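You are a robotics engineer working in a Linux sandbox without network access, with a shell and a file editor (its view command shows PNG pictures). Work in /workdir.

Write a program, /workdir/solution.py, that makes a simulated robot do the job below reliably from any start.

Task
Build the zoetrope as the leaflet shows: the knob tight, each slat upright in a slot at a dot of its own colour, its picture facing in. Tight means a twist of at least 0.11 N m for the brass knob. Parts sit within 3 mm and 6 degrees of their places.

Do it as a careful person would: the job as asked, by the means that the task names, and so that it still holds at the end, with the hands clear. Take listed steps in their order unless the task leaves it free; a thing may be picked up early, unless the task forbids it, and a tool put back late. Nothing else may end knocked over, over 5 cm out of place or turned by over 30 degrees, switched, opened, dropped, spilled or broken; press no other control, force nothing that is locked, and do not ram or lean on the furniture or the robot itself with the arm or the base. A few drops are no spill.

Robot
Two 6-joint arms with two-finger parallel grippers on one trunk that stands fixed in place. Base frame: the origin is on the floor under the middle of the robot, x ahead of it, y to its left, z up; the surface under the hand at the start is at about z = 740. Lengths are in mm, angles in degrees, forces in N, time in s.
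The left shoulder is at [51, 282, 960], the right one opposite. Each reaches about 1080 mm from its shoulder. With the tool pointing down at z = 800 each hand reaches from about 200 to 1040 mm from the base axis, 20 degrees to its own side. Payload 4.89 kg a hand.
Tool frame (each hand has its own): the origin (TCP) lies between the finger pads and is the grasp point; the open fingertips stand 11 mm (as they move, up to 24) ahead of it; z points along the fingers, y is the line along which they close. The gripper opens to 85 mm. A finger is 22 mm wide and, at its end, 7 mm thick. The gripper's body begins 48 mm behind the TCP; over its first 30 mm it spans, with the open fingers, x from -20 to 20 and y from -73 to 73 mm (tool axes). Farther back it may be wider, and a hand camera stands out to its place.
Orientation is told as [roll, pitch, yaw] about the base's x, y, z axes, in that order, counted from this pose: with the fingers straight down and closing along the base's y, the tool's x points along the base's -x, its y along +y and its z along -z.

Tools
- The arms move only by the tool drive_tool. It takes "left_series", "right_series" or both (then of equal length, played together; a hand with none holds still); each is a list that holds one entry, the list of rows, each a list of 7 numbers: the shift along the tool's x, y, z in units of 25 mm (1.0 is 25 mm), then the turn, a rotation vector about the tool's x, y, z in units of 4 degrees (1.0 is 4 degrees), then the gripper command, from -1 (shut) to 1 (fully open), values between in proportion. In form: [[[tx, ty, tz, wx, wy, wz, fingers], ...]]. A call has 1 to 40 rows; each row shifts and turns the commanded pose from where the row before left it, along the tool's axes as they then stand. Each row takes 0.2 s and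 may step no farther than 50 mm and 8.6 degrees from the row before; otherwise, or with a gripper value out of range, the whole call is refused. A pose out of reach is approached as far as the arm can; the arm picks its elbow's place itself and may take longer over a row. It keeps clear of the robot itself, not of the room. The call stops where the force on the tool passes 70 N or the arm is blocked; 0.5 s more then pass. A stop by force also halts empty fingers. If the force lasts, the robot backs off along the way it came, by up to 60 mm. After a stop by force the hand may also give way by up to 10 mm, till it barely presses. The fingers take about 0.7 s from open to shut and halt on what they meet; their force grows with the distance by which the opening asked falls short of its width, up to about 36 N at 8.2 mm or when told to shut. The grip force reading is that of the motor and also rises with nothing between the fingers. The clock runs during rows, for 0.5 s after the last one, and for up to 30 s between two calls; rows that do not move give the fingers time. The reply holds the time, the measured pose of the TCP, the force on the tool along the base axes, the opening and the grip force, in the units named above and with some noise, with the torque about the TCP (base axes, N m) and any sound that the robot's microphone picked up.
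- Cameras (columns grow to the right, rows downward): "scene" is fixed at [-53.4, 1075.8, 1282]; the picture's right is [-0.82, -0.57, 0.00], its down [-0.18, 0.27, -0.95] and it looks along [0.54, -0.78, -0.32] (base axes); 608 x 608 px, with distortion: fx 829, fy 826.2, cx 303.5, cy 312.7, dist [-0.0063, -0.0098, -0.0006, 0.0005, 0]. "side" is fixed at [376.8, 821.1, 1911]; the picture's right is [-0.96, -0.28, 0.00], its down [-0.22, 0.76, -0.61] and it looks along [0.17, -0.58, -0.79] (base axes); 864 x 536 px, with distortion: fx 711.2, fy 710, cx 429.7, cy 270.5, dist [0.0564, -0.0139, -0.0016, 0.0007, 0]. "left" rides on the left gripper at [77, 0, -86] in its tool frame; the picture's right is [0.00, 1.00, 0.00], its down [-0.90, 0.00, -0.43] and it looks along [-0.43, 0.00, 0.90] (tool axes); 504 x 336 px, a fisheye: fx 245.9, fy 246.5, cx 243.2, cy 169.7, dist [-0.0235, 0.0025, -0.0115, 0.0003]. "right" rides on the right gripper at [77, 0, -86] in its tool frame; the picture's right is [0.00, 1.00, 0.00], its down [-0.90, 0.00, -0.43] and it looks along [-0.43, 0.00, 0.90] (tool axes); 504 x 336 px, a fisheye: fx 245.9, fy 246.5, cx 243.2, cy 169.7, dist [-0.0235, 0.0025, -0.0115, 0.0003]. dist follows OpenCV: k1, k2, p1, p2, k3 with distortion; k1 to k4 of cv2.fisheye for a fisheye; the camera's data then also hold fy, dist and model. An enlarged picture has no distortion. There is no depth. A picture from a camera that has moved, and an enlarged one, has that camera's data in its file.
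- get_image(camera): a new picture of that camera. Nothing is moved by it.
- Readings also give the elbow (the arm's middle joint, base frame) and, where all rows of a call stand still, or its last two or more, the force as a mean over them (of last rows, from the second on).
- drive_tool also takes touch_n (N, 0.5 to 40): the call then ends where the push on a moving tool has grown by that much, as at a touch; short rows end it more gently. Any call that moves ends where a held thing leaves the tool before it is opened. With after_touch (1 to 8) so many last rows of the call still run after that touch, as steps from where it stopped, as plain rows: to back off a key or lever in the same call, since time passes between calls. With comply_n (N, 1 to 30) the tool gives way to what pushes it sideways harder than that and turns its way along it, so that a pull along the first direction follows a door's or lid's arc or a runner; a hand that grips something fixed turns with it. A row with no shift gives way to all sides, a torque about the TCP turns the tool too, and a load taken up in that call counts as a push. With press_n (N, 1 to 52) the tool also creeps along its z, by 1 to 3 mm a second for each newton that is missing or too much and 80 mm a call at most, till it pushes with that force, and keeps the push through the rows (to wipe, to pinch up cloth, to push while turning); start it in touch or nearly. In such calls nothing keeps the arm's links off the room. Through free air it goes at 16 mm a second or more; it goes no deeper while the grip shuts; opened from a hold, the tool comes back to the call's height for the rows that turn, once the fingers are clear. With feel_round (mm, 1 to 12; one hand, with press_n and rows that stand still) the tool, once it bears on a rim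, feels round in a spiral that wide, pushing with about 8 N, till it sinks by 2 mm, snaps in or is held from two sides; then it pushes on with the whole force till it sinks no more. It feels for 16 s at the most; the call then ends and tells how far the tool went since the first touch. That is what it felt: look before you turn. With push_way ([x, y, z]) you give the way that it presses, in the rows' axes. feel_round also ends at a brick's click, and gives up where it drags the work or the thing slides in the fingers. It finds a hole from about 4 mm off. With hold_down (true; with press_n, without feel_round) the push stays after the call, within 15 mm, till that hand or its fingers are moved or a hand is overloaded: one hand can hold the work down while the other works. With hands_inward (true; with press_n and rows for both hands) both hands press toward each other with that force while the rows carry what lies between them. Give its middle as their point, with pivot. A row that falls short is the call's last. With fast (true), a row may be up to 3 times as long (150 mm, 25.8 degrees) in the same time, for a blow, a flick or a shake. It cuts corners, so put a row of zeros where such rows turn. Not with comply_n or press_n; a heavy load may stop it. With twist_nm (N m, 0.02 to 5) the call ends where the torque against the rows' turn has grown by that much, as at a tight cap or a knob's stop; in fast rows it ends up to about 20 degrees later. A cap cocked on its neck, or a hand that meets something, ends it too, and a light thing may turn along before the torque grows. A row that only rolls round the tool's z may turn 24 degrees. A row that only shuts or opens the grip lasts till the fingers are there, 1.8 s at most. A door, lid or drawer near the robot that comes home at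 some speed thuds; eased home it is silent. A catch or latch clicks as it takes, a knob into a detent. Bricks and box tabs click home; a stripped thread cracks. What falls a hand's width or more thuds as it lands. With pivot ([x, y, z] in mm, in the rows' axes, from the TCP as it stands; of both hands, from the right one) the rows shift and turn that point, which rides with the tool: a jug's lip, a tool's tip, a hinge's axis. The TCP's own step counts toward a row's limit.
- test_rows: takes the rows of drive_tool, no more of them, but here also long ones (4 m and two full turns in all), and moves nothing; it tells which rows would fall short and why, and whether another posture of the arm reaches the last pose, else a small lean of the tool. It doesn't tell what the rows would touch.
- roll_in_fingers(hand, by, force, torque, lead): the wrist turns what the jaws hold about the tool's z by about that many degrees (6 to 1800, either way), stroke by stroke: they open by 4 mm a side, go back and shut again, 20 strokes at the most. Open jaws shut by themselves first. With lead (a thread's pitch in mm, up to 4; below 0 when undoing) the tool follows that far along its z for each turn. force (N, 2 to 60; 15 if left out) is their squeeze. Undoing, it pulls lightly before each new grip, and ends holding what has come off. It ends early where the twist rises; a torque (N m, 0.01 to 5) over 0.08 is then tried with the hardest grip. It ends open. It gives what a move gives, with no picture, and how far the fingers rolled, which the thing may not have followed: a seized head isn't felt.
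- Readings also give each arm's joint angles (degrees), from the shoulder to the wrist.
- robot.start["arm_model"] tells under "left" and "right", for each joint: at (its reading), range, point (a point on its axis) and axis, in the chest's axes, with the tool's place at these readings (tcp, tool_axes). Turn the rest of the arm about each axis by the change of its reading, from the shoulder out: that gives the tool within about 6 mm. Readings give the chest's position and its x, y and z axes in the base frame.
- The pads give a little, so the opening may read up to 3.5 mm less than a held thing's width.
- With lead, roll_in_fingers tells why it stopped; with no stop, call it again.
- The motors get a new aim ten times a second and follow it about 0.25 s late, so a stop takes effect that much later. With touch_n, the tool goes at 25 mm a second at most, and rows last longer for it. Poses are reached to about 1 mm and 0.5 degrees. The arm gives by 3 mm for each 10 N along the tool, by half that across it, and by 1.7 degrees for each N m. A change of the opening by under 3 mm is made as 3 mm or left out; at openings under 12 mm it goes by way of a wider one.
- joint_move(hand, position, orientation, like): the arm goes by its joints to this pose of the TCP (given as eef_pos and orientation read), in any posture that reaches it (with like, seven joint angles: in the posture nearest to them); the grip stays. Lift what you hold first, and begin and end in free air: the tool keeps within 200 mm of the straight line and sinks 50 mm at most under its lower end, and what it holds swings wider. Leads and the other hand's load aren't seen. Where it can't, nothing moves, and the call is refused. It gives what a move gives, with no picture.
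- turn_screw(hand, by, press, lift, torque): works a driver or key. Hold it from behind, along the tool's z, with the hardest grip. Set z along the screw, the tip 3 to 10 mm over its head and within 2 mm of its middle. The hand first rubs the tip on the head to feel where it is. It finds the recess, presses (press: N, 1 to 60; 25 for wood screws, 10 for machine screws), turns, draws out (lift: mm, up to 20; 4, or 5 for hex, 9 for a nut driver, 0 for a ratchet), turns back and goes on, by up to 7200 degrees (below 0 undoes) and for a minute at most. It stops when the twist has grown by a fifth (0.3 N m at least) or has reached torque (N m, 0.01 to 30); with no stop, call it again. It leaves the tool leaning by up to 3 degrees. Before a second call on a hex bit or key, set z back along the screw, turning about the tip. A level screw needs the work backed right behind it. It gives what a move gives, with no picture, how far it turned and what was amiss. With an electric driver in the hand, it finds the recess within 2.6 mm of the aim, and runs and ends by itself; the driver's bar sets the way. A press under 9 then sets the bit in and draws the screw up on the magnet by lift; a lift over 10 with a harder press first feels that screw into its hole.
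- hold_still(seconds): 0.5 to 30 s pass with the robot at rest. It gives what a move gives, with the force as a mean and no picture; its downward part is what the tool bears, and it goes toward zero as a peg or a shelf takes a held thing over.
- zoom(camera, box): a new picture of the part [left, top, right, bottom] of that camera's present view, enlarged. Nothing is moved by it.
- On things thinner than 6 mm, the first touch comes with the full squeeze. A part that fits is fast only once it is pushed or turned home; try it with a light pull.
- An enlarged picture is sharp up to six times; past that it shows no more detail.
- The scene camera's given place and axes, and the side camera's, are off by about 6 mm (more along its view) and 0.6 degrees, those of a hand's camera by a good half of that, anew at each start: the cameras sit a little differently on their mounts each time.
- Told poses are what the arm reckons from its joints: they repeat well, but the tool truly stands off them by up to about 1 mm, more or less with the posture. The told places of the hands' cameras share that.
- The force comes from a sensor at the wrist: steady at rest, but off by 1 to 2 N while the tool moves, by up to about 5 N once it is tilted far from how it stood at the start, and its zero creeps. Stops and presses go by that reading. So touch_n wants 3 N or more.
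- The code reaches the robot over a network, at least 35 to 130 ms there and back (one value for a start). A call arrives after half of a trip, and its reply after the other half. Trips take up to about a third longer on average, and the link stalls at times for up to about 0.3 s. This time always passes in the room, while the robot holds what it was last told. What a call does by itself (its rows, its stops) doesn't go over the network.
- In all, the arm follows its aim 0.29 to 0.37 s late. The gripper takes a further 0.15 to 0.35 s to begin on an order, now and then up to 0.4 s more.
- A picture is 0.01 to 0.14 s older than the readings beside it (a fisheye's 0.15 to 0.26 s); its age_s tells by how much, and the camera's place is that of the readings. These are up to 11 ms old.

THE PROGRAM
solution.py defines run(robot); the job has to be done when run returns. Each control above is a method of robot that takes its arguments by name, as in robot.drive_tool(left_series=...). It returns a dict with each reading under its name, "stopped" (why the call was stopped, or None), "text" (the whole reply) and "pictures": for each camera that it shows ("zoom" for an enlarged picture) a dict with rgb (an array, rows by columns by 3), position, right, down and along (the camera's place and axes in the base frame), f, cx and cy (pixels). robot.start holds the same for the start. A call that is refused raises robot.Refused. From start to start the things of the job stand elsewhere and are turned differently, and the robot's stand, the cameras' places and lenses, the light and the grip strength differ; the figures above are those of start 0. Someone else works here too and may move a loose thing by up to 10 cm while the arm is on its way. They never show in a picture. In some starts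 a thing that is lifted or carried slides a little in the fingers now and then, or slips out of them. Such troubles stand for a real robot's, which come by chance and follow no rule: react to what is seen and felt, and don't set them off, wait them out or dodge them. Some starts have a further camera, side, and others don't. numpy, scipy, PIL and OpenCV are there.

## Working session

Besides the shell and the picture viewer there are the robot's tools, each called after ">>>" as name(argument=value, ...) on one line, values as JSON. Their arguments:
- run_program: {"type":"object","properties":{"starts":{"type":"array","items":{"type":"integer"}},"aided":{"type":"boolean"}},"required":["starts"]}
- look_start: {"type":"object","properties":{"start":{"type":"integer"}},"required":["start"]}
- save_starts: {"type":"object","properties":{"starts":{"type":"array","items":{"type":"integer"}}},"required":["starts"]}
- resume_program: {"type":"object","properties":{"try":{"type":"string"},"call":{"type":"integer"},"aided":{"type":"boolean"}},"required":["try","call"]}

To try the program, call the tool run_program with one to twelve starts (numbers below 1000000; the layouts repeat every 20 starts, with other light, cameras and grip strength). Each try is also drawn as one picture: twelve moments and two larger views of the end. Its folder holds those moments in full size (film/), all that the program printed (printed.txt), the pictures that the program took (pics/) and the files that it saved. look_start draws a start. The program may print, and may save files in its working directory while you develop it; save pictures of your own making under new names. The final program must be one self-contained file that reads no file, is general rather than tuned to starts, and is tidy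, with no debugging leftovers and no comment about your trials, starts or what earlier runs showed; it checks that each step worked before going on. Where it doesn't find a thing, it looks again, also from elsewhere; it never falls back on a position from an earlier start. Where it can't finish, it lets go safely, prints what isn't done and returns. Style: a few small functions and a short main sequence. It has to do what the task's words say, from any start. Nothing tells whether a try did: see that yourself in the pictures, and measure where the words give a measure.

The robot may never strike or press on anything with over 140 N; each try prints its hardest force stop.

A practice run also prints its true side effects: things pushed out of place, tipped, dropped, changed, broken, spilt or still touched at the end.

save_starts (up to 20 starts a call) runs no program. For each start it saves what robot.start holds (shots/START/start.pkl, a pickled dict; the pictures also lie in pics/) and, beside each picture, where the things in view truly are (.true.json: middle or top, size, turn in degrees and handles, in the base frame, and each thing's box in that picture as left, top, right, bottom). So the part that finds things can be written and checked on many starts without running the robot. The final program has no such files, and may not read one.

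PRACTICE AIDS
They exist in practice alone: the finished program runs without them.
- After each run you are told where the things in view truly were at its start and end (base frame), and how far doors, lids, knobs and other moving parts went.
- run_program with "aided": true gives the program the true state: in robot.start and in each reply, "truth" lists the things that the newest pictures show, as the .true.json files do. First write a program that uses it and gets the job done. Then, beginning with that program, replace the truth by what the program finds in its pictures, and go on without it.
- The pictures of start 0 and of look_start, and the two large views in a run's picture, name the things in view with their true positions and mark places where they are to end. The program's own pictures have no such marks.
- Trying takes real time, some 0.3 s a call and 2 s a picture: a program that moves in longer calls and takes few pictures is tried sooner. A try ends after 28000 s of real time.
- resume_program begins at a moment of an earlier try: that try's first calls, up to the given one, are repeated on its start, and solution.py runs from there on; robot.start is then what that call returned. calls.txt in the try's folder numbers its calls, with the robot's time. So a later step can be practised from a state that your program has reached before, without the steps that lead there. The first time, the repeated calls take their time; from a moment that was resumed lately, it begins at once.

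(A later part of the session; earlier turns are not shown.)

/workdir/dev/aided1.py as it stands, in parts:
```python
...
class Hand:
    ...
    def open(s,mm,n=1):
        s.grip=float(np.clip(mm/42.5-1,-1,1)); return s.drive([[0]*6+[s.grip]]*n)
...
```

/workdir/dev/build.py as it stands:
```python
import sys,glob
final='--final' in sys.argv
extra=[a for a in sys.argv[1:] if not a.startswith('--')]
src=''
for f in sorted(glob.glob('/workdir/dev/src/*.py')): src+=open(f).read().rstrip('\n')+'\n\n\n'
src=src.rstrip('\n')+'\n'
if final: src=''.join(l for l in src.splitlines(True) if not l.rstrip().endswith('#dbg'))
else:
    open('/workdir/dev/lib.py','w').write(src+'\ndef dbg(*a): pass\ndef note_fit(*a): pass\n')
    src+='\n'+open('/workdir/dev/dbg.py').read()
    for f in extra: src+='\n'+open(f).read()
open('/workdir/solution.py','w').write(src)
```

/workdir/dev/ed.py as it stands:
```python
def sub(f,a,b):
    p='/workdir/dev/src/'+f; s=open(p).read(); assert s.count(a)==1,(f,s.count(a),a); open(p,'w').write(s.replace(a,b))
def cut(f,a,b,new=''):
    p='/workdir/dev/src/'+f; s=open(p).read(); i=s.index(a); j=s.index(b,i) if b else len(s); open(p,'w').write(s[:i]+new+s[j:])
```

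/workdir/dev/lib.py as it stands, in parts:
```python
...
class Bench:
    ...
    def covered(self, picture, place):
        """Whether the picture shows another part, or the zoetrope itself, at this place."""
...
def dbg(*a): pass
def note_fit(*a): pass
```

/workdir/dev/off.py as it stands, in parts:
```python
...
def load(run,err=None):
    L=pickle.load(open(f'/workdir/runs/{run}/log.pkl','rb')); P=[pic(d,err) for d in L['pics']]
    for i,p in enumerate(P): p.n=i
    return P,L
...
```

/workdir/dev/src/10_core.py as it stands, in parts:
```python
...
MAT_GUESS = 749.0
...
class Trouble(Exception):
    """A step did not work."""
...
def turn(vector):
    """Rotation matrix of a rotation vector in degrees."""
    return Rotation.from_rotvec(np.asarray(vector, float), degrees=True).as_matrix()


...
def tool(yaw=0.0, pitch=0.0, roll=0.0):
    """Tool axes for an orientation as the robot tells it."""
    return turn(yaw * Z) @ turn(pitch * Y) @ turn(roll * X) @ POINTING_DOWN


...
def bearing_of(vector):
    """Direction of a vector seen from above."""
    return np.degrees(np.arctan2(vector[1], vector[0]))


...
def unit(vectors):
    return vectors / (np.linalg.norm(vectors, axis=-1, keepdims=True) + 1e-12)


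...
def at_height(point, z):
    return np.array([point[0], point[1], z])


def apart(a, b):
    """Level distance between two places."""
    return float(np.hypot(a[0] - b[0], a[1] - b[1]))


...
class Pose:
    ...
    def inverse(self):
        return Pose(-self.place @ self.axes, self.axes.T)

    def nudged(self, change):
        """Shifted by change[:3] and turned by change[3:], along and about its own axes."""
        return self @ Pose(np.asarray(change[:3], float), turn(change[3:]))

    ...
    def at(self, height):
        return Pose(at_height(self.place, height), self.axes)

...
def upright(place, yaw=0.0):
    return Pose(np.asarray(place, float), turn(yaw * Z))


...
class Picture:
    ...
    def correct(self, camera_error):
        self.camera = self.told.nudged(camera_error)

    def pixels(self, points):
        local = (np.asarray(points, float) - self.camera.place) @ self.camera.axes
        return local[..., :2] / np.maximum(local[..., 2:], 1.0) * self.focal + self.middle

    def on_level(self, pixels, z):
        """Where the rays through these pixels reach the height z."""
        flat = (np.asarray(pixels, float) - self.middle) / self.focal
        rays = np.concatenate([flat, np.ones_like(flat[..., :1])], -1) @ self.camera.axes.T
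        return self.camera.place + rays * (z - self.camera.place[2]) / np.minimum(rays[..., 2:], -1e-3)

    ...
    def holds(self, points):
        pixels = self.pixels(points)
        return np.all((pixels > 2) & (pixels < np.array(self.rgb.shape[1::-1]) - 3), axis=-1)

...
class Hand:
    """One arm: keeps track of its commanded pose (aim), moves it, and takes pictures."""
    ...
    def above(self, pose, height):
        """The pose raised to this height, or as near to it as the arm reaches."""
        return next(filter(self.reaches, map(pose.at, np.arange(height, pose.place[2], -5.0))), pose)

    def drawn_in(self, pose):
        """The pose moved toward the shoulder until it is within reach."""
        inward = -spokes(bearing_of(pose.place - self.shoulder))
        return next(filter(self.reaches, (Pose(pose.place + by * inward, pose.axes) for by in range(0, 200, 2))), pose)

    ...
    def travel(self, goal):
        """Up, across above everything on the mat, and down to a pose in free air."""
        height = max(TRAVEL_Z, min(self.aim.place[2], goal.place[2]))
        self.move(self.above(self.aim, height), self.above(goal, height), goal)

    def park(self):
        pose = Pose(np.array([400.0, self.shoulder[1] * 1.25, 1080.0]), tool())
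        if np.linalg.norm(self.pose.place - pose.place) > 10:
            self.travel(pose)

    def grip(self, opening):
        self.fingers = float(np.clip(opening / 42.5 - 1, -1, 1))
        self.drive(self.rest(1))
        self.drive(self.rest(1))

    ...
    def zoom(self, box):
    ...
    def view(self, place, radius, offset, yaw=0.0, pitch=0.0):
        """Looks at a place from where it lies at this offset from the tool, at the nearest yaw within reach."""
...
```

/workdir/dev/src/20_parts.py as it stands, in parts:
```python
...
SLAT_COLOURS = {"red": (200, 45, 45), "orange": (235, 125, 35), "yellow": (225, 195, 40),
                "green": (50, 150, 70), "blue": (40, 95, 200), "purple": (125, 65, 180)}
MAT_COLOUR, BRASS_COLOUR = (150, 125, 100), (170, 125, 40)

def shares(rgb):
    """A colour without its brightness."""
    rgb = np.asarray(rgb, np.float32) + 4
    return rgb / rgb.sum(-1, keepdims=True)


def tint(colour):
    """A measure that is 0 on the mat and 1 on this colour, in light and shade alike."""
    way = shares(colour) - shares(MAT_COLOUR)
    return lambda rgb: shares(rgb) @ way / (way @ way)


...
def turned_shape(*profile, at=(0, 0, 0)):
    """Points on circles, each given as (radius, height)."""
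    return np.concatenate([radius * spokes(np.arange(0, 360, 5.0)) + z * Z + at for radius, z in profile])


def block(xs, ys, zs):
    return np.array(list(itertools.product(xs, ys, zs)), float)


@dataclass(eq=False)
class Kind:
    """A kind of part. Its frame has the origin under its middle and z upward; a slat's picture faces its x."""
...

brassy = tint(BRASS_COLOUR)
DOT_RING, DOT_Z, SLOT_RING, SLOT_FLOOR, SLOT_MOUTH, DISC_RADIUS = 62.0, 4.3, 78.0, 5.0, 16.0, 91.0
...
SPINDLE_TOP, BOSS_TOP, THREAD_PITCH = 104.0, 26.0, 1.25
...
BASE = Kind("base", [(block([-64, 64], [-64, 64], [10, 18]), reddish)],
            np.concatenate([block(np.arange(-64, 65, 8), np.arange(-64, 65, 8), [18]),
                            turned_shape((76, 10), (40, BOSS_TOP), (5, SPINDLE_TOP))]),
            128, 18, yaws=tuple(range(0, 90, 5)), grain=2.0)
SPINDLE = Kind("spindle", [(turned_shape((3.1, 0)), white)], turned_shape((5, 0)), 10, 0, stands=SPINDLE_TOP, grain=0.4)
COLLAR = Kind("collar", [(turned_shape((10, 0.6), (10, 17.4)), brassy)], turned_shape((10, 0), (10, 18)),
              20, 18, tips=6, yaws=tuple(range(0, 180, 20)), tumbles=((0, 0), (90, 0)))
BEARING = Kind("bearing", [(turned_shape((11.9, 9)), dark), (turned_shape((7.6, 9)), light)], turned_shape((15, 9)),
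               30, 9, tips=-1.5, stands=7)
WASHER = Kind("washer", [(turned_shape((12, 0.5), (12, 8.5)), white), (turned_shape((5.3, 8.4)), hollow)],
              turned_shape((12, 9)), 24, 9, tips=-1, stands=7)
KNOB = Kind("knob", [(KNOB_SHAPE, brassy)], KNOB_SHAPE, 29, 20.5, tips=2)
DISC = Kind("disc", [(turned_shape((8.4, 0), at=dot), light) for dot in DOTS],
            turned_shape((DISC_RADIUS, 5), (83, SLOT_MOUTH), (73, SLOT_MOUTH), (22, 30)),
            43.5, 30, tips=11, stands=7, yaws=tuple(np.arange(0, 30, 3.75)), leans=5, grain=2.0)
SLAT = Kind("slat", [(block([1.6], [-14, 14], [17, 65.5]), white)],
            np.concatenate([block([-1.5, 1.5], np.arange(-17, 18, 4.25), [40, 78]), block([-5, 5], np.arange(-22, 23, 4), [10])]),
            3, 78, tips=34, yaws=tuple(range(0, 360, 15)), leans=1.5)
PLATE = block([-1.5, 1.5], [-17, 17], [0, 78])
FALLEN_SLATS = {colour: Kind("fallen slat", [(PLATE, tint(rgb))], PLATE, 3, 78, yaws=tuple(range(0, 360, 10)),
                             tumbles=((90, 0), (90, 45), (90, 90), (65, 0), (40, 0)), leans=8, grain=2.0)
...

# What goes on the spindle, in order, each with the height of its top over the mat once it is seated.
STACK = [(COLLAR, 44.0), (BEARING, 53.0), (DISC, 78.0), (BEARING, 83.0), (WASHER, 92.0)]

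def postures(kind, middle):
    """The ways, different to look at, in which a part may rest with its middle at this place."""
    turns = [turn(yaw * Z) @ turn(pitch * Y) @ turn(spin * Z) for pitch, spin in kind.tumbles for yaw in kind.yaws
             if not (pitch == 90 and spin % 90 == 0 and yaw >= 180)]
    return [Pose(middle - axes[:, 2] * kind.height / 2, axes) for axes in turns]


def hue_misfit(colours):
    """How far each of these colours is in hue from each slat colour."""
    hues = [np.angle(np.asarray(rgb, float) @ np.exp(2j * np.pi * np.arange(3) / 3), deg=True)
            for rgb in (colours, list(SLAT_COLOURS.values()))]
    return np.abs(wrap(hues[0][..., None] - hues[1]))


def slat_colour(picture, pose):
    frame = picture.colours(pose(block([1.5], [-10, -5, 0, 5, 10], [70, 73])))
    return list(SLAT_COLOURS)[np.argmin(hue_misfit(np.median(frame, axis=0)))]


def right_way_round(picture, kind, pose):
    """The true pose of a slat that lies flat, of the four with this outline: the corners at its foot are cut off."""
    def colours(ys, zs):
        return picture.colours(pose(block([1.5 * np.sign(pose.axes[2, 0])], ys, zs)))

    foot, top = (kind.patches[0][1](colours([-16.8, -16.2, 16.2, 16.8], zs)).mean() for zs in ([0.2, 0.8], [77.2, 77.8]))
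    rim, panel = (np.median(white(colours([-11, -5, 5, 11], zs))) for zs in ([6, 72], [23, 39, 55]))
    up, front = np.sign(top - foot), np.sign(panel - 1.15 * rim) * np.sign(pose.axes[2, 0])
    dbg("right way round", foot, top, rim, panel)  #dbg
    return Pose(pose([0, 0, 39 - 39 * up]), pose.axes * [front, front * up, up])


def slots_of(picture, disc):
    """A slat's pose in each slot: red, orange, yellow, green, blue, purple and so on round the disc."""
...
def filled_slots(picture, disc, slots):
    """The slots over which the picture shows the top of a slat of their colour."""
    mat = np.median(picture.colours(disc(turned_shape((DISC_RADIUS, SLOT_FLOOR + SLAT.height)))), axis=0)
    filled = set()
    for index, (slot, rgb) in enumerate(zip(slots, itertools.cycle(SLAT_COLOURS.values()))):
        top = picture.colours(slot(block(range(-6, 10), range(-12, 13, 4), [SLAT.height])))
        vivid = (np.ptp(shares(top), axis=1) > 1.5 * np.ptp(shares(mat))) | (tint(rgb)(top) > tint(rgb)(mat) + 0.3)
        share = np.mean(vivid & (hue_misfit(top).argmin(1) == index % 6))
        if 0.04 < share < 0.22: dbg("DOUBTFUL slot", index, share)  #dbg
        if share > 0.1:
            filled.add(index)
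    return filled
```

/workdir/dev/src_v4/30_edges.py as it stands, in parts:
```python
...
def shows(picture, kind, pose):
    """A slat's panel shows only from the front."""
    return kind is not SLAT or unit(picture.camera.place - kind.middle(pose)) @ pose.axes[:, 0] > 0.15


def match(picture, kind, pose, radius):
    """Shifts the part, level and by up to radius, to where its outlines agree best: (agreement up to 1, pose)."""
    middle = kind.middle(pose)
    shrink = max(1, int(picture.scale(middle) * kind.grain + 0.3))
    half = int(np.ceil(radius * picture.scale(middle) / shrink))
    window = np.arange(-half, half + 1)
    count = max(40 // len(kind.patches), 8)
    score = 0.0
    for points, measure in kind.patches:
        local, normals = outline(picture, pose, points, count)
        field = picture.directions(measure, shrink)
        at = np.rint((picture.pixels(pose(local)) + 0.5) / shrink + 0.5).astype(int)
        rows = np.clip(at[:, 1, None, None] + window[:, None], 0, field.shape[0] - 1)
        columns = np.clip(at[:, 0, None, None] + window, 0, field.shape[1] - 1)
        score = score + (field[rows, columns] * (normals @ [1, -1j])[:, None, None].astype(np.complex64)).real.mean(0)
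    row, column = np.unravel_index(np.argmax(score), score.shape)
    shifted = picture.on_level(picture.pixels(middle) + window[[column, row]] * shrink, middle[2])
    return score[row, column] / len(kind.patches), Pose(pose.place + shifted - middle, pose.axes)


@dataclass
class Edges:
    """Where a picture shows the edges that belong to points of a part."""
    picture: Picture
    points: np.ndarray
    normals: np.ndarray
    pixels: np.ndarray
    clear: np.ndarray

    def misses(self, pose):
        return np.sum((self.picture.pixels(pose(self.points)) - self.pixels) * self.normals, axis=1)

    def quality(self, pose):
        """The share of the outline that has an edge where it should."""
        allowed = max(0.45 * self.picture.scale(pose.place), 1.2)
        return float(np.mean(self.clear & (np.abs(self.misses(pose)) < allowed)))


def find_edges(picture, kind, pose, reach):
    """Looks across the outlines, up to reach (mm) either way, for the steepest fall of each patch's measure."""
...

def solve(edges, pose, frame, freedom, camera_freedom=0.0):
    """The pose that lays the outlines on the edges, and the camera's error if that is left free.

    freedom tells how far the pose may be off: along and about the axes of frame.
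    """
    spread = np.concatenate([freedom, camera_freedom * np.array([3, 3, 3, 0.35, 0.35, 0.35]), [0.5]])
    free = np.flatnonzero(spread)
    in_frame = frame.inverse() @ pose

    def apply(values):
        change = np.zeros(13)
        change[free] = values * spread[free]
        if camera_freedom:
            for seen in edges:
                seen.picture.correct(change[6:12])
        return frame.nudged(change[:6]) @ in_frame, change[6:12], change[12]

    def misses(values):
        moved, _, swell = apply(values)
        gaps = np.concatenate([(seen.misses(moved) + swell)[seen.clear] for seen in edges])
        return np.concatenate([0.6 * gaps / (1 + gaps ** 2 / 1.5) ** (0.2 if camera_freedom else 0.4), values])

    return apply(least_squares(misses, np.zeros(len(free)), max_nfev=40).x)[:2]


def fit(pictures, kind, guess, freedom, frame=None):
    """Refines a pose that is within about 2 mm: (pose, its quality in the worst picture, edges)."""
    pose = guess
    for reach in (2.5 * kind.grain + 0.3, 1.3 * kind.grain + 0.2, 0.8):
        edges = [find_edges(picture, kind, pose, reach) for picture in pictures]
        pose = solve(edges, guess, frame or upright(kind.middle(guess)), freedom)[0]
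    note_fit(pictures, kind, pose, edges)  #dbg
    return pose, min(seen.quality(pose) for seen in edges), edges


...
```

```bash
cd /workdir && cat > /tmp/e2.py <<'E'
import sys; sys.path.insert(0,'/workdir/dev')
from ed import *
cut('20_parts.py','@dataclass(eq=False)\nclass Kind','brassy = ','''def facing(yaws, pitch=0, spin=0):
    """Axes that are spun about their z, then pitched, then turned to each of these yaws."""
    return tuple(turn(yaw * Z) @ turn(pitch * Y) @ turn(spin * Z) for yaw in yaws)


@dataclass(eq=False)
class Kind:
    """A kind of part. Its frame has the origin under its middle and z upward; a slat's picture faces its x."""
    name: str
    patches: list            # (points, measure): the measure is higher inside the points' outline than round it
    body: np.ndarray         # points that the gripper has to keep clear of
    width: float             # between the fingers
    height: float
    tips: float = 0.0        # height of the fingertips over its foot when it is held
    stands: float = 0.0      # height of its foot over the mat
    rests: tuple = facing([0])  # the axes worth trying when it is looked for
    leans: float = 0.0       # how far it leans from those, as a rule
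    grain: float = 0.75      # size of the details by which it is looked for

    def middle(self, pose):
        return pose([0, 0, self.height / 2])

    def posed(self, middle, axes):
        return Pose(middle - axes[:, 2] * self.height / 2, axes)

    def postures(self, middle):
        return [self.posed(middle, axes) for axes in self.rests]

    @property
    def radius(self):
        return max(np.linalg.norm(points - self.height / 2 * Z, axis=1).max() for points, _ in self.patches)


''')
sub('20_parts.py','128, 18, yaws=tuple(range(0, 90, 5)), grain=2.0)','128, 18, rests=facing(range(0, 90, 5)), grain=2.0)')
sub('20_parts.py','yaws=tuple(range(0, 180, 20)), tumbles=((0, 0), (90, 0)))','rests=facing([0]) + facing(range(0, 180, 20), 90))')
sub('20_parts.py','yaws=tuple(np.arange(0, 30, 3.75))','rests=facing(np.arange(0, 30, 3.75))')
sub('20_parts.py','yaws=tuple(range(0, 360, 15)), leans=1.5)','rests=facing(range(0, 360, 15)), leans=1.5)')
cut('20_parts.py','FALLEN_SLATS = ','# What goes on','''HALF_ROUND, ALL_ROUND = range(0, 180, 10), range(0, 360, 10)
FALLEN_RESTS = (facing(HALF_ROUND, 90) + facing(HALF_ROUND, 90, 90) + facing(ALL_ROUND, 90, 45)
                + facing(ALL_ROUND, 65) + facing(ALL_ROUND, 40))
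FALLEN_SLATS = {colour: Kind("fallen slat", [(PLATE, tint(rgb))], PLATE, 3, 78, rests=FALLEN_RESTS, leans=8, grain=2.0)
                for colour, rgb in SLAT_COLOURS.items()}

''')
cut('20_parts.py','def postures(kind, middle)','def hue_misfit')
sub('20_parts.py','return Pose(pose([0, 0, 39 - 39 * up]), pose.axes * [front, front * up, up])','return kind.posed(kind.middle(pose), pose.axes * [front, front * up, up])')

sub('30_edges.py','''    """Shifts the part, level and by up to radius, to where its outlines agree best: (agreement up to 1, pose)."""''',
 '''    """Shifts the part, level and by up to radius, to where its outlines agree best: (agreement up to 1, its middle)."""''')
sub('30_edges.py','''    shifted = picture.on_level(picture.pixels(middle) + window[[column, row]] * shrink, middle[2])
    return score[row, column] / len(kind.patches), Pose(pose.place + shifted - middle, pose.axes)
''','''    shifted = picture.on_level(picture.pixels(middle) + window[[column, row]] * shrink, middle[2])
    return score[row, column] / len(kind.patches), shifted


def matches(pictures, kind, guesses, radius):
    """Each guess moved to where the pictures show it best, the best first: (agreement, pose)."""
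    found = []
    for guess in guesses:
        if all(shows(picture, kind, guess) for picture in pictures):
            scores, middles = zip(*(match(picture, kind, guess, radius) for picture in pictures))
            rays = [unit(middle - picture.camera.place) for picture, middle in zip(pictures, middles)]
            across = [np.eye(3) - 0.999 * np.outer(ray, ray) for ray in rays]
            crossing = np.linalg.solve(sum(across), sum(map(np.matmul, across, middles)))
            found.append((np.mean(scores), kind.posed(crossing, guess.axes)))
    return sorted(found, key=lambda one: -one[0])
''')
cut('30_edges.py','def fit(',None,'''def fit(pictures, kind, guess, freedom):
    """Refines a pose that is within about 2 mm: (its quality in the worst picture, pose)."""
    pose = guess
    for reach in (2.5 * kind.grain + 0.3, 1.3 * kind.grain + 0.2, 0.8):
        edges = [find_edges(picture, kind, pose, reach) for picture in pictures]
        pose = solve(edges, guess, upright(kind.middle(guess)), freedom)[0]
    note_fit(pictures, kind, pose, edges)  #dbg
    return min(seen.quality(pose) for seen in edges), pose


def spot(pictures, kind, guesses, radius, height_freedom=6.0):
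    """Finds a part near the best of these guesses: (quality, pose). An unusual lean has to fit clearly better."""
    best = [pose for _, pose in matches(pictures, kind, guesses, radius)[:3]]
    usual, leaning = (max((fit(pictures, kind, pose, [3, 3, height_freedom, leans, leans, 8]) for pose in best),
                          key=lambda one: one[0], default=(0.0, None)) for leans in (kind.leans, 12))
    return leaning if leaning[0] > usual[0] + 0.12 else usual


def search(pictures, kind, heights):
    """Likely places of such parts with their middles at these heights, the best first: (pose, picture)."""
    found, distinct = [], []
    grid = block(np.arange(280, 1050, 56), np.arange(-720, 620, 56), heights)
    for picture in pictures:
        for middle in grid[picture.holds(grid)]:
            found += [(*best, picture) for best in matches([picture], kind, kind.postures(middle), 29)[:1]]
        picture.fields.clear()
    for agreement, pose, picture in sorted(found, key=lambda one: -one[0]):
        if agreement > 0.5 and all(apart(kind.middle(pose), kind.middle(other)) > max(kind.radius, 22) for other, _ in distinct):
            distinct.append((pose, picture))
    return distinct
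''')
E
python /tmp/e2.py; python dev/build.py
cat > /tmp/t1.py <<'E'
import sys,time; sys.path.insert(0,'/workdir/dev')
from off import *
def truth(p,name): return [(np.round(t['centre']),t['tilt']) for t in p.truth if name in t['name']]
for run,first,col in (('020_start45',106,'orange'),('020_start42',117,'blue'),('019_start29',95,'orange'),('019_start29',169,'purple'),('019_start38',134,'red'),('019_start38',134,'blue')):
    P,L=load(run); pics=P[first:first+12]; k=FALLEN_SLATS[col]
    T={tuple(np.round(t['centre'])):t['tilt'] for p in pics for t in p.truth if col+' slat' in t['name']}
    t0=time.time(); found=search(pics,k,749+np.array([2,22,54]))
    print(run,col,'%.0fs'%(time.time()-t0),T)
    for pose,p in found[:7]: print('    ',p.n,np.round(k.middle(pose)),'tilt %.0f'%pose.tilt,'normal z %.2f'%pose.axes[2,0],'%.2f'%match(p,k,pose,3)[0],slat_colour(p,pose))
E
python /tmp/t1.py
```

```text
Still running in the background as job /tmp/bash_jobs.1000/571beb5b0b6c (pid 5377).
```

```bash
sleep 240; cat /tmp/bash_jobs.1000/571beb5b0b6c/stdout /tmp/bash_jobs.1000/571beb5b0b6c/stderr
```

```text
(no output)
```

```bash
cd /workdir && kill -- -$(cat /tmp/bash_jobs.1000/571beb5b0b6c/pid); cat > /tmp/e3.py <<'E'
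import sys; sys.path.insert(0,'/workdir/dev')
from ed import *
sub('20_parts.py','''def slat_colour(picture, pose):''','''def share_of(colour, seen, mat):
    """The share of the seen colours that belong to a slat of this colour, rather than to the mat or another slat."""
    measure = tint(SLAT_COLOURS[colour])
    vivid = (np.ptp(shares(seen), axis=1) > 1.5 * np.ptp(shares(mat))) | (measure(seen) > measure(mat) + 0.3)
    return np.mean(vivid & (hue_misfit(seen).argmin(1) == SLOT_COLOURS.index(colour)))


def slat_colour(picture, pose):''')
sub('20_parts.py','''    return list(SLAT_COLOURS)[np.argmin(''','''    return SLOT_COLOURS[np.argmin(''')
sub('20_parts.py','''MAT_COLOUR, BRASS''','''SLOT_COLOURS = list(SLAT_COLOURS) * 2
MAT_COLOUR, BRASS''')
cut('20_parts.py','    filled = set()\n',None,'''    tops = (picture.colours(slot(block(range(-6, 10), range(-12, 13, 4), [SLAT.height]))) for slot in slots)
    tops = list(tops); dbg("shares", np.array([share_of(SLOT_COLOURS[index], top, mat) for index, top in enumerate(tops)]))  #dbg
    return {index for index, top in enumerate(tops) if share_of(SLOT_COLOURS[index], top, mat) > 0.1}
''')
sub('30_edges.py','''def search(pictures, kind, heights):''','''def search(pictures, kind, heights, colour=""):''')
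sub('30_edges.py','''        for middle in grid[picture.holds(grid)]:
            found += [(*best, picture) for best in matches([picture], kind, kind.postures(middle), 29)[:1]]
''','''        mat = np.median(picture.rgb, axis=(0, 1))
        for middle in grid[picture.holds(grid)]:
            if not colour or share_of(colour, picture.colours(middle + cell), mat) > 0.06:
                found += [(*best, picture) for best in matches([picture], kind, kind.postures(middle), 29)[:1]]
''')
sub('30_edges.py','''np.arange(-720, 620, 56), heights)
''','''np.arange(-720, 620, 56), heights)
    cell = block(range(-32, 33, 2), range(-32, 33, 2), [0])
''')
E
python /tmp/e3.py; python dev/build.py; sed -i 's/749+np.array(\[2,22,54\]))/749+np.array([2,22,54]),col)/' /tmp/t1.py; timeout 550 python -u /tmp/t1.py
```

```text
020_start45 orange 47s {(np.float64(807.0), np.float64(-88.0), np.float64(841.0)): 3, (np.float64(766.0), np.float64(227.0), np.float64(766.0)): 90}
     109 [769. 231. 751.] tilt 90 normal z -0.00 0.91 orange
     112 [ 685. -359.  751.] tilt 40 normal z -0.64 0.89 orange
     109 [864. -92. 771.] tilt 40 normal z -0.64 0.93 red
     110 [821. 145. 751.] tilt 40 normal z -0.64 0.74 orange
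     117 [ 685. -162.  751.] tilt 40 normal z -0.64 0.83 orange
     107 [828. 273. 803.] tilt 40 normal z -0.64 0.78 yellow
     112 [ 633. -303.  803.] tilt 40 normal z -0.64 0.63 orange
020_start42 blue 5s {(np.float64(793.0), np.float64(-119.0), np.float64(841.0)): 2, (np.float64(811.0), np.float64(101.0), np.float64(757.0)): 99}
     126 [814. 103. 751.] tilt 65 normal z -0.91 0.87 blue
     126 [ 833. -130.  751.] tilt 90 normal z -0.00 0.64 blue
     127 [ 754. -114.  771.] tilt 90 normal z -0.00 0.56 yellow
     126 [815.  34. 751.] tilt 90 normal z -0.00 0.45 yellow
     127 [ 877. -137.  751.] tilt 90 normal z -0.00 0.50 blue
     121 [723. -43. 751.] tilt 40 normal z -0.64 0.50 blue
019_start29 orange 38s {(np.float64(473.0), np.float64(-212.0), np.float64(788.0)): 4, (np.float64(657.0), np.float64(99.0), np.float64(766.0)): 90}
     98 [657.  99. 771.] tilt 90 normal z -0.00 0.90 orange
     95 [647. 223. 771.] tilt 40 normal z -0.64 0.84 yellow
     101 [ 358. -603.  771.] tilt 90 normal z -0.00 0.86 orange
     95 [664. 290. 803.] tilt 40 normal z -0.64 0.81 orange
     101 [ 355. -654.  751.] tilt 90 normal z -0.00 0.83 orange
     95 [766. 222. 751.] tilt 40 normal z -0.64 0.84 yellow
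     95 [354. 398. 751.] tilt 90 normal z -0.00 0.79 orange
019_start29 purple 7s {(np.float64(559.0), np.float64(-31.0), np.float64(803.0)): 90}
     179 [703.  39. 771.] tilt 40 normal z -0.64 0.88 purple
     174 [574. -76. 751.] tilt 65 normal z -0.91 0.62 purple
     172 [605.  -2. 803.] tilt 40 normal z -0.64 0.73 blue
     180 [648.   1. 803.] tilt 40 normal z -0.64 0.66 purple
     178 [604.  66. 751.] tilt 90 normal z -0.00 0.69 blue
     179 [558. -33. 803.] tilt 65 normal z -0.91 0.67 purple
     179 [ 567. -133.  803.] tilt 90 normal z -0.00 0.46 blue
019_start38 red 5s {(np.float64(775.0), np.float64(106.0), np.float64(756.0)): 90, (np.float64(716.0), np.float64(64.0), np.float64(841.0)): 0}
     137 [777. 106. 751.] tilt 90 normal z -1.00 0.93 red
     144 [755.  45. 803.] tilt 40 normal z -0.64 0.75 orange
     137 [687. -26. 803.] tilt 40 normal z -0.64 0.55 yellow
     135 [746. 143. 803.] tilt 65 normal z -0.91 0.67 red
     139 [697. 140. 771.] tilt 40 normal z -0.64 0.53 orange
     137 [715.  61. 803.] tilt 90 normal z -0.00 0.57 blue
     137 [1014.   55.  771.] tilt 40 normal z -0.64 0.56 orange
019_start38 blue 11s {(np.float64(740.0), np.float64(-67.0), np.float64(841.0)): 3, (np.float64(780.0), np.float64(131.0), np.float64(757.0)): 90}
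     138 [ 820. -131.  751.] tilt 40 normal z -0.64 0.46 blue
     138 [770. 121. 803.] tilt 40 normal z -0.64 0.78 red
     144 [817. -25. 751.] tilt 90 normal z -0.00 0.69 blue
     138 [748. -74. 803.] tilt 40 normal z -0.64 0.51 blue
     135 [744. 177. 803.] tilt 40 normal z -0.64 0.59 blue
     143 [758. -28. 751.] tilt 90 normal z -0.71 0.54 green
     137 [997.  53. 771.] tilt 40 normal z -0.64 0.52 purple
```

```bash
cd /workdir && cat > dev/src/40_bench.py <<'E'
# ---------------------------------------------------------------- finding things

OVERHEAD, ASLANT, FROM_HIGH_UP = np.array([[77.0, 0, 160], [-45, 0, 165], [-70, 0, 270]])
RING_VIEWS = [(45, 0), (-45, 0), (110, 0), (-110, 0), (0, 0)]
SLAT_VIEWS = [(30, 0), (-30, 0), (0, -10)]
CALIBRATION_VIEWS = [((77, 0, 160), 0, 0), ((77, 0, 160), 80, 0), ((77, 0, 160), 160, 0), ((77, 0, 160), -80, 0),
                     ((77, 0, 290), -40, 0), ((77, 0, 160), 0, -30), ((0, 0, 190), 120, 25), ((30, 70, 160), 0, 0),
                     ((0, 0, 170), -70, -25)]
KIT = {BASE: 1, DISC: 1, SLAT: 12, BEARING: 2, WASHER: 1, KNOB: 1, COLLAR: 1}


@dataclass(eq=False)
class Part:
    kind: Kind
    pose: Pose
    colour: str = ""

    def __str__(self):
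        return f"{self.colour} {self.kind.name}".strip()

    @property
    def middle(self):
        return self.kind.middle(self.pose)

    @property
    def body(self):
        return self.pose(self.kind.body)

    @property
    def fallen(self):
        return self.kind in FALLEN_SLATS.values()


class Bench:
    """The two hands and what they have seen."""

    def __init__(self, robot):
        self.left, self.right = Hand(robot, "left"), Hand(robot, "right")
        self.mat = MAT_GUESS
        self.loose = dict(KIT)    # how many parts of each kind are still to be fitted
        self.parts = []           # where they were seen
        self.strays = []          # places where a missing part may have come to lie
        self.fixtures = []        # points of the base and of empty holders
        self.spindle = None       # its tip
        self.slots = None
        self.filled = set()
        self.surveys = 0

    def other(self, hand):
        return self.right if hand is self.left else self.left

    def use(self, hand):
        """Gives this hand the room."""
        self.other(hand).park()
        return hand

    def nearer(self, place):
        return self.left if place[1] > self.spindle[1] else self.right

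    def on_axis(self, height):
        """The place in the spindle at this height over the mat."""
        return at_height(self.spindle, self.mat + height)

    def photograph(self):
        """Pictures of the whole table, each time from other places."""
        shift, pictures = [(0, 0), (-45, 55), (25, -60)][self.surveys % 3], []
        self.surveys += 1
        for hand, columns in ((self.left, (330, 80)), (self.right, (-420, -170))):
            self.use(hand).grip(85)
            for y, xs in zip(columns, ((450, 620, 790), (790, 620, 450))):
                for x in xs:
                    hand.travel(hand.drawn_in(Pose(np.array([x + shift[0], y + shift[1], 1080.0]), tool())))
                    pictures.append(hand.zoom([125, 25, 361, 215]))
        return pictures

    def survey(self, pictures):
        """Looks for all the loose parts, as they stand in the kit."""
        self.parts = []
        solids = self.fixtures[:1]
        if not self.loose[DISC]:
            solids.append(turned_shape((DISC_RADIUS, -55), (SLOT_RING + 3, 28), at=self.spindle))
        for kind, count in self.loose.items():
            found = search(pictures, kind, [self.mat + kind.stands + kind.height / 2], solids) if count else []
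            self.parts += [Part(kind, pose, slat_colour(picture, pose) if kind is SLAT else "")
                           for pose, picture in found[:count]]
            solids += [pose(kind.body) for pose, _ in found[:count] if kind is not SLAT]
        dbg("survey", *[f"\n     {p} {np.round(p.pose.place)} {p.pose.tilt:.0f}" for p in self.parts])  #dbg

    def seek_stray(self, pictures, kind, colour):
        """Looks for a part that may have fallen, on to the mat or on to something."""
        kind = FALLEN_SLATS.get(colour, kind)
        solids = [turned_shape((15, -80), (15, 10), at=self.spindle)]
        solids += [self.slots[index](PLATE) for index in self.filled if SLOT_COLOURS[index] == colour]
        found = search(pictures, kind, self.mat + np.array([3, 24, 56]), solids, colour)
        self.strays = [Part(kind, pose, colour) for pose, _ in found[:5]]
        dbg("strays", *[f"\n     {p} {np.round(p.middle)} {p.pose.tilt:.0f}" for p in self.strays])  #dbg

    def known(self, kind, colour=""):
        """The likeliest place of such a part. If none is left, looks the table over again."""
        def candidates():
            return [part for part in self.parts + self.strays if (part.colour == colour if colour else part.kind is kind)]

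        if not candidates():
            pictures = self.photograph()
            self.survey(pictures)
            if self.spindle is not None:
                self.seek_stray(pictures, kind, colour)
        if not candidates():
            raise Trouble(f"no {Part(kind, None, colour)} is in sight")
        return candidates()[0]

    def forget(self, part):
        self.parts, self.strays = ([other for other in parts if other is not part] for parts in (self.parts, self.strays))

    def obstacles(self, part):
        solids = self.fixtures + [other.body for other in self.parts if other is not part]
        if not self.loose[DISC]:
            solids.append(self.on_axis(STACK[2][1] - DISC.height) + DISC.body)
        if not self.loose[KNOB]:
            solids.append(self.on_axis(STACK[-1][1]) + KNOB.body)
        return np.concatenate(solids + [self.slots[index](SLAT.body) for index in self.filled])


def view_of(hand, part, margin, offset, yaw=0.0, pitch=0.0):
    """A picture of a part; a standing slat is looked at from the front."""
    front = bearing_of(-part.pose.axes[:, 0]) if part.kind is SLAT else 0.0
    place = at_height(part.middle, max(part.middle[2], MAT_GUESS))
    return hand.view(place, part.kind.radius + margin, offset, front + yaw, pitch)


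def confirm(hand, part):
    """Checks from a safe height that the part is what and where it was thought to be."""
    for yaw in (0, 50, -50):
        picture = view_of(hand, part, 32, FROM_HIGH_UP, yaw)
        quality, pose = spot([picture], part.kind, part.kind.postures(part.middle), 22)
        dbg("confirm", part, pose and part.kind.middle(pose), quality)  #dbg
        if quality > 0.6 and (not part.colour or slat_colour(picture, pose) == part.colour):
            part.pose = pose
            return True
    return False


def measure(hand, part):
    """Makes the part's pose exact from two views that agree."""
    pictures = []
    for yaw, pitch in SLAT_VIEWS if part.kind is SLAT else RING_VIEWS:
        picture = view_of(hand, part, 16, ASLANT, yaw, pitch)
        for earlier in pictures:
            quality, pose = spot([earlier, picture], part.kind, [part.pose] + part.kind.postures(part.middle), 14)
            dbg("measure", part, pose and (np.round(part.kind.middle(pose), 2), round(pose.tilt, 1)), quality)  #dbg
            if quality > 0.6:
                part.pose = pose
                return True
        pictures.append(picture)
    return False


def calibrate(hand, part):
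    """Works out the part's pose and how the camera sits on the hand, both from the same pictures."""
    kind, edges = part.kind, []
    for offset, yaw, pitch in CALIBRATION_VIEWS:
        picture = view_of(hand, part, 16, offset, yaw, pitch)
        quality, pose = spot([picture], kind, [part.pose], 14)
        if quality > 0.6:
            edges.append(find_edges(picture, kind, pose, 0.8))
    if len(edges) < len(CALIBRATION_VIEWS) - 2:
        return False
    for _ in range(2):
        pose, camera_error = solve(edges, part.pose, [10, 10, 10, kind.leans, kind.leans, 5], camera_free=True)
        edges = [find_edges(seen.picture, kind, pose, 0.8) for seen in edges]
    dbg("calibrate", part, pose.place, "tilt", pose.tilt, np.array([seen.quality(pose) for seen in edges]), camera_error)  #dbg
    if min(seen.quality(pose) for seen in edges) < 0.55:
        return False
    part.pose, hand.camera_error = pose, camera_error
    return True


def examine(bench, hand, part, closely=measure):
    """Finds the part's exact pose; a part that is not there stays forgotten."""
    bench.forget(part)
    if not (confirm(hand, part) and closely(hand, part)):
        raise Trouble(f"the {part} is not where it was seen")
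    if part.kind is SLAT and abs(part.pose.place[2] - bench.mat) < 3 and part.pose.tilt < 7:
        part.pose = part.pose.at(bench.mat)
    bench.parts.insert(0, part)


def find_base(bench):
    base = bench.known(BASE)
    bench.forget(base)
    bench.loose[BASE] = 0
    bench.fixtures = [base.body]
    bench.spindle = base.pose([0, 0, SPINDLE_TOP])


def calibrate_on(bench, hand, kind):
    """Calibrates this hand's camera; a bearing on its peg tells the height of the mat as well."""
    part = bench.known(kind)
    examine(bench, bench.use(hand), part, calibrate)
    if kind is BEARING:
        bench.mat = part.pose.place[2] - BEARING.stands
        bench.spindle = bench.on_axis(SPINDLE_TOP)


def find_spindle(bench, hand):
    """The tip of the spindle as this hand's camera sees it from straight above."""
    for yaw in (0, 60, -60):
        picture = hand.view(bench.spindle, 18, OVERHEAD - 50 * Z, yaw)
        guess = matches([picture], SPINDLE, [upright(bench.spindle)], 9)[0][1]
        quality, pose = fit([picture], SPINDLE, guess, [3, 3, 0, 0, 0, 0])
        dbg("spindle", hand.side, pose.place, quality)  #dbg
        if quality > 0.7:
            bench.spindle = pose.place
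            return
    raise Trouble("the tip of the spindle is not in sight")


def look_at_disc(bench, hand):
    """Finds the slots of the disc on the spindle, in the same order each time, and which of them are filled."""
    middle = bench.on_axis(STACK[2][1] - DISC.height / 2)
    picture = hand.view(middle + 25 * Z, 118, (55, 0, 190))
    guess = matches([picture], DISC, DISC.postures(middle), 6)[0][1]
    quality, disc = fit([picture], DISC, guess, [3, 3, 0.3, 0, 0, 3])
    dbg("disc", hand.side, disc.place, bearing_of(disc.axes[:, 0]), quality)  #dbg
    if quality < 0.5:
        raise Trouble("the disc's dots are not in sight")
    slots, last = slots_of(picture, disc.at(guess.place[2])), bench.slots
    if last and apart(slots[0].place, last[0].place) > apart(slots[6].place, last[0].place):
        slots = slots[6:] + slots[:6]
    bench.slots, bench.filled = slots, filled_slots(picture, disc, slots)
    bench.loose[SLAT] = len(slots) - len(bench.filled)
    dbg("filled", sorted(bench.filled))  #dbg
E
cat > /tmp/e4.py <<'E'
import sys; sys.path.insert(0,'/workdir/dev')
from ed import *
cut('30_edges.py','def solve(','    def misses(values)','''def solve(edges, guess, freedom, camera_free=False):
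    """The pose that lays the outlines on the edges, and the camera's error if that is left free.

    freedom tells how far the guess may be off: along and about the base's axes, laid through the outlines' middle.
    """
    spread = np.concatenate([freedom, camera_free * np.array([3, 3, 3, 0.35, 0.35, 0.35]), [0.5]])
    free = np.flatnonzero(spread)
    frame = upright(guess(edges[0].points.mean(0)))
    in_frame = frame.inverse() @ guess

    def apply(values):
        change = np.zeros(13)
        change[free] = values * spread[free]
        if camera_free:
            for seen in edges:
                seen.picture.correct(change[6:12])
        return frame.nudged(change[:6]) @ in_frame, change[6:12], change[12]

''')
sub('30_edges.py','(0.2 if camera_freedom else 0.4)','(0.2 if camera_free else 0.4)')
sub('30_edges.py','solve(edges, guess, upright(kind.middle(guess)), freedom)[0]','solve(edges, guess, freedom)[0]')
sub('30_edges.py','def spot(pictures, kind, guesses, radius, height_freedom=6.0):','def spot(pictures, kind, guesses, radius):')
sub('30_edges.py','[3, 3, height_freedom, leans, leans, 8]','[3, 3, 6, leans, leans, 8]')
cut('30_edges.py','def search(',None,'''def covered(picture, place, solids):
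    """Whether the picture shows one of these solids at this place."""
    hulls = (cv2.convexHull(picture.pixels(points).astype(np.float32)) for points in solids)
    return any(cv2.pointPolygonTest(hull, tuple(picture.pixels(place)), False) > 0 for hull in hulls)


def search(pictures, kind, heights, solids, colour=""):
    """Likely places of such parts off the solids, with their middles at these heights, the best first: (pose, picture)."""
    found, distinct = [], []
    grid = block(np.arange(280, 1050, 56), np.arange(-720, 620, 56), heights)
    cell = block(range(-32, 33, 2), range(-32, 33, 2), [0])
    for picture in pictures:
        mat = np.median(picture.rgb, axis=(0, 1))
        for middle in grid[picture.holds(grid)]:
            if not colour or share_of(colour, picture.colours(middle + cell), mat) > 0.06:
                found += [(*best, picture) for best in matches([picture], kind, kind.postures(middle), 29)[:1]]
        picture.fields.clear()
    for agreement, pose, picture in sorted(found, key=lambda one: -one[0]):
        middle = kind.middle(pose)
        if (agreement > 0.5 and all(apart(middle, kind.middle(other)) > max(kind.radius, 22) for other, _ in distinct)
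                and not covered(picture, middle, solids) and (not colour or slat_colour(picture, pose) == colour)):
            distinct.append((pose, picture))
    return distinct
''')
E
python /tmp/e4.py; python dev/build.py
cat > /tmp/t2.py <<'E'
# new pairwise measure against truth, on logged pictures
import sys,time; sys.path.insert(0,'/workdir/dev')
from off import *
import collections
K={k.name:k for k in (COLLAR,BEARING,WASHER,KNOB,DISC,SLAT)}
R=collections.defaultdict(list)
for run in sys.argv[1:]:
    P,L=load(run); D=L['pics']
    for i in range(len(P)-2):
        if 'confirm' in D[i]['tag'] and 'calibrate' not in D[i]['tag'] and 'measure' in D[i+1]['tag'] and 'measure' in D[i+2]['tag'] and 'fits' in D[i]:
            name,place,axes,q=max(D[i]['fits'],key=lambda f:f[3]); k=K[name]
            if 'fallen' in D[i]['tag']: continue
            g=Pose(place,axes); m=k.middle(g); t0=time.time()
            q1,g1=spot([P[i]],k,k.postures(m),22); m=k.middle(g1)
            q,pose=spot(P[i+1:i+3],k,[g1]+k.postures(m),14)
            T=[t for t in P[i+1].truth if name in t['name']]
            t=min(T,key=lambda t:np.linalg.norm(t['centre']-m),default=None)
            if t is None or np.linalg.norm(t['centre']-m)>15: continue
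            e=k.middle(pose)-t['centre']; R[name].append([*e,pose.tilt-t['tilt'],q1,q,time.time()-t0])
            if np.abs(e[:2]).max()>1.8 or q<0.7 or abs(pose.tilt-t['tilt'])>3: print(run,i,name,e,pose.tilt,t['tilt'],q1,q)
    del P,L,D
for n,v in R.items(): v=np.array(v); print(n,len(v),'mean',v.mean(0),'sd',v.std(0),'minq',v[:,4:6].min(0))
E
timeout 570 python -u /tmp/t2.py 020_start41 020_start43 020_start46 020_start47 020_start55 020_start59 017_start36 019_start32
```

```text
020_start43 88 slat [0.92 0.28 1.79] 0.33091077652311784 0 1.0 0.4375
020_start47 38 bearing [-1.01 -0.15  1.06] 0.0 0 1.0 0.39375
017_start36 12 bearing [-1.33  1.    1.84] 1.2074182697257333e-06 0 1.0 0.14375
017_start36 22 disc [0.09 0.82 3.83] 5.6538884285264315 5 1.0 0.2847222222222222
collar 10 mean [-0.12  0.49  0.3   0.    0.89  0.94  0.64] sd [0.34 0.47 0.37 0.   0.11 0.06 0.07] minq [0.7  0.79]
bearing 12 mean [-0.34  0.29  0.79  0.    1.    0.88  0.26] sd [0.62 0.38 0.55 0.   0.   0.28 0.07] minq [1.   0.14]
disc 6 mean [0.03 0.47 1.53 0.09 1.   0.84 0.56] sd [0.3  0.23 1.23 0.38 0.   0.25 0.05] minq [1.   0.28]
washer 5 mean [-0.08  0.25  0.38  0.    0.98  0.98  0.33] sd [0.51 0.4  0.37 0.   0.01 0.01 0.03] minq [0.97 0.97]
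slat 56 mean [-0.25  0.27  0.89  0.17  1.    0.98  0.44] sd [0.46 0.41 0.58 0.12 0.   0.08 0.09] minq [1.   0.44]
```

```bash
cd /workdir && grep -B2 -A1 'pic \(89\|90\) ' runs/020_start43/debug.txt | cut -c1-220; grep -A3 'pic 90 ' runs/020_start43/debug.txt | grep measure; grep -B1 'pic \(39\|40\) ' runs/020_start47/debug.txt | cut -c1-220; grep -h ' measure ' runs/020*/debug.txt | grep -v '^.*pic' | grep -o '\[[0-9. ]*\] \[0\. 0' | awk '{gsub(/[\[\]]/," "); m=($1<$2)?$1:$2; if(m<0.85) print m}' | sort | tr '\n' ' '
```

```text
993.5 confirm purple slat [664.69  45.51 752.55] 1.0
996.1    . l 8 rows  [624.9, 23.4, 951.1] [0.1, -0.1, 30.0] gap 16.0 F [1.2, -1.1, -0.7] T [0.16, 0.2, 0.01]  
996.1    pic 89 look<view<measure<examine<insert_slat
999.5    . l 12 rows  [625.2, 68.4, 950.8] [-0.1, -0.1, -29.8] gap 16.0 F [1.4, -0.5, -0.6] T [0.08, 0.21, -0.01]  
999.5    pic 90 look<view<measure<examine<insert_slat
999.5 measure purple slat [666.09  45.26 749.51] tilt 0.26 yaw 179.83 [0.62 1.  ] [0. 0. 0. 0. 0. 0.]
999.5    pic 90 look<view<measure<examine<insert_slat
999.5 measure purple slat [666.09  45.26 749.51] tilt 0.26 yaw 179.83 [0.62 1.  ] [0. 0. 0. 0. 0. 0.]
261.6    . l 11 rows  [594.1, 167.2, 920.1] [-0.3, -0.2, 44.9] gap 85.2 F [-0.2, 0.1, 0.7] T [-0.02, -0.02, 0.02]  
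261.6    pic 39 look<view<measure<examine<bring_to_spindle
266.0    . l 17 rows  [594.3, 230.7, 920.0] [0.1, -0.3, -44.9] gap 85.2 F [-0.3, 0.1, 0.7] T [-0.01, -0.04, 0.01]  
266.0    pic 40 look<view<measure<examine<bring_to_spindle
0.39 0.44 0.62 0.64 0.66 0.69 0.73 0.74 0.77 0.78 0.78 0.78 0.78 0.83 0.84 
```

```bash
cd /workdir && cat > /tmp/t3.py <<'E'
import sys,time; sys.path.insert(0,'/workdir/dev')
from off import *
K={k.name:k for k in (COLLAR,BEARING,WASHER,KNOB,DISC,SLAT)}
for run in sys.argv[1:]:
    P,L=load(run); D=L['pics']; out=[]
    for i in range(25,len(P)-2):
        if 'confirm' in D[i]['tag'] and 'measure' in D[i+1]['tag'] and 'measure' in D[i+2]['tag'] and 'fits' in D[i+1] and 'fits' in D[i+2] and 'fallen' not in D[i]['tag']:
            ms=[]
            for j in (0,1,2):
                name,place,axes,q=max(D[i+j]['fits'],key=lambda f:f[3]); ms.append((P[i+j].camera.place,K[name].middle(Pose(place,axes))))
            def miss(a,b):
                n=unit(np.cross(a[1]-a[0],b[1]-b[0])); return (a[1]-b[1])@n
            out.append('%s%d:%.2f'%(name[0],i,miss(ms[1],ms[2])))
    print(run,' '.join(out))
E
python /tmp/t3.py 020_start43 020_start47 020_start46 020_start59 020_start50
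```

```text
020_start43 c33:0.43 b38:-0.12 d43:-0.42 b48:0.13 w53:0.22 k58:0.37 s63:-0.02 s68:0.18 s73:0.08 s78:-0.09 s83:-0.04 s88:-0.58 s93:-0.14 s98:0.15 s103:-0.01 s108:-0.37 s113:0.03 s118:-0.06
020_start47 c33:0.14 b38:-0.79 b42:-0.07 d47:0.03 b64:-0.13 w69:-0.27 k74:-0.42 s79:-0.16 s83:0.33 s88:0.19 s93:-0.30 s98:-0.10 s103:-0.25 s108:-0.28 s163:0.11 s179:0.01 s184:-0.34 s189:0.13 s194:-0.04 s199:0.46 s216:0.10
020_start46 c33:-0.09 b38:-0.10 d43:0.25 b48:-0.04 w53:-0.07 k58:-0.21 s63:0.37 s68:0.17 s73:-0.37 s78:-0.02 s83:0.16 s88:0.06 s93:-0.16 s98:-0.07 s103:0.15 s108:-0.23 s124:-0.51 s129:0.32 s134:-0.44
020_start59 c33:0.41 b38:0.22 d43:0.16 b48:0.04 w53:0.06 k58:0.27 s63:0.04 s68:0.10 s73:0.09 s78:-0.11 s83:-0.41 s88:0.32 s93:0.22 s98:-0.03 s103:-0.11 s108:-0.02 s113:-0.02 s118:0.23
020_start50 c33:0.09 b38:0.25 d43:0.16 d60:-0.23 b65:0.33 w70:0.03 k75:-0.16 s80:0.07 s85:0.04 s90:-1.17 s96:-0.26 s102:0.20 s107:-0.16 s112:0.03 s117:0.19 s123:-0.06 s128:-0.10 s133:0.16 s138:-1.48
```

```bash
cd /workdir && cat > /tmp/t4.py <<'E'
import json,glob,numpy as np
for s in range(20):
    T={}
    for f in glob.glob(f'shots/{s}/**/*.true.json',recursive=True):
        d=json.load(open(f)); d=d if isinstance(d,list) else d.get('things',d)
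        for t in d: T[(t['name'],tuple(t['centre']))]=t
    b=min((c for n,c in T if 'bearing' in n),key=lambda c:c[1]); sp=(b[0]+115,b[1]-210)
    def r(c): return np.hypot(c[0]-60,c[1]-(420 if c[1]>sp[1] else -420))
    print(s,'spindle',sp,*[f"{n.split()[-1]} {c[0]-sp[0]:.0f},{c[1]-sp[1]:.0f} r{r(c):.0f}" for n,c in T if 'disc' in n or 'collar' in n],'slat r%.0f'%max(r(c) for n,c in T if 'slat' in n))
E
python /tmp/t4.py
```

```text
0 spindle (640.0, 40.0) collar -134,86 r534 disc 55,-291 r657 slat r731
1 spindle (690.0, -10.0) collar 128,-89 r823 disc 24,-335 r658 slat r794
2 spindle (740.0, -60.0) collar -3,-154 r708 disc 71,-348 r751 slat r859
3 spindle (640.0, -110.0) collar -116,-98 r510 disc 48,-338 r629 slat r790
4 spindle (590.0, -110.0) collar -209,62 r568 disc 75,-288 r605 slat r746
5 spindle (790.0, -10.0) collar -134,84 r689 disc 2,-180 r767 slat r889
6 spindle (690.0, -10.0) collar 138,43 r860 disc 31,-362 r663 slat r794
7 spindle (740.0, -10.0) collar -165,-160 r572 disc 108,-300 r796 slat r841
8 spindle (640.0, -10.0) collar 151,194 r768 disc 8,-219 r618 slat r747
9 spindle (590.0, -60.0) collar 74,339 r620 disc 74,-217 r621 slat r722
10 spindle (740.0, -60.0) collar 83,128 r840 disc 90,-172 r793 slat r859
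11 spindle (690.0, -10.0) collar 74,285 r719 disc 90,-279 r732 slat r794
12 spindle (790.0, 40.0) collar 47,98 r827 disc 122,-288 r869 slat r874
13 spindle (590.0, -60.0) collar 144,175 r740 disc 83,-238 r625 slat r722
14 spindle (640.0, -60.0) collar -86,403 r500 disc 50,-280 r635 slat r767
15 spindle (640.0, 40.0) collar 151,290 r737 disc 44,-344 r635 slat r731
16 spindle (740.0, -110.0) collar -233,267 r519 disc 37,-301 r717 slat r879
17 spindle (690.0, 40.0) collar 63,207 r714 disc 104,-189 r782 slat r778
18 spindle (690.0, -10.0) collar 73,199 r740 disc 38,-323 r674 slat r794
19 spindle (740.0, 40.0) collar -154,54 r619 disc 83,-320 r776 slat r826
```

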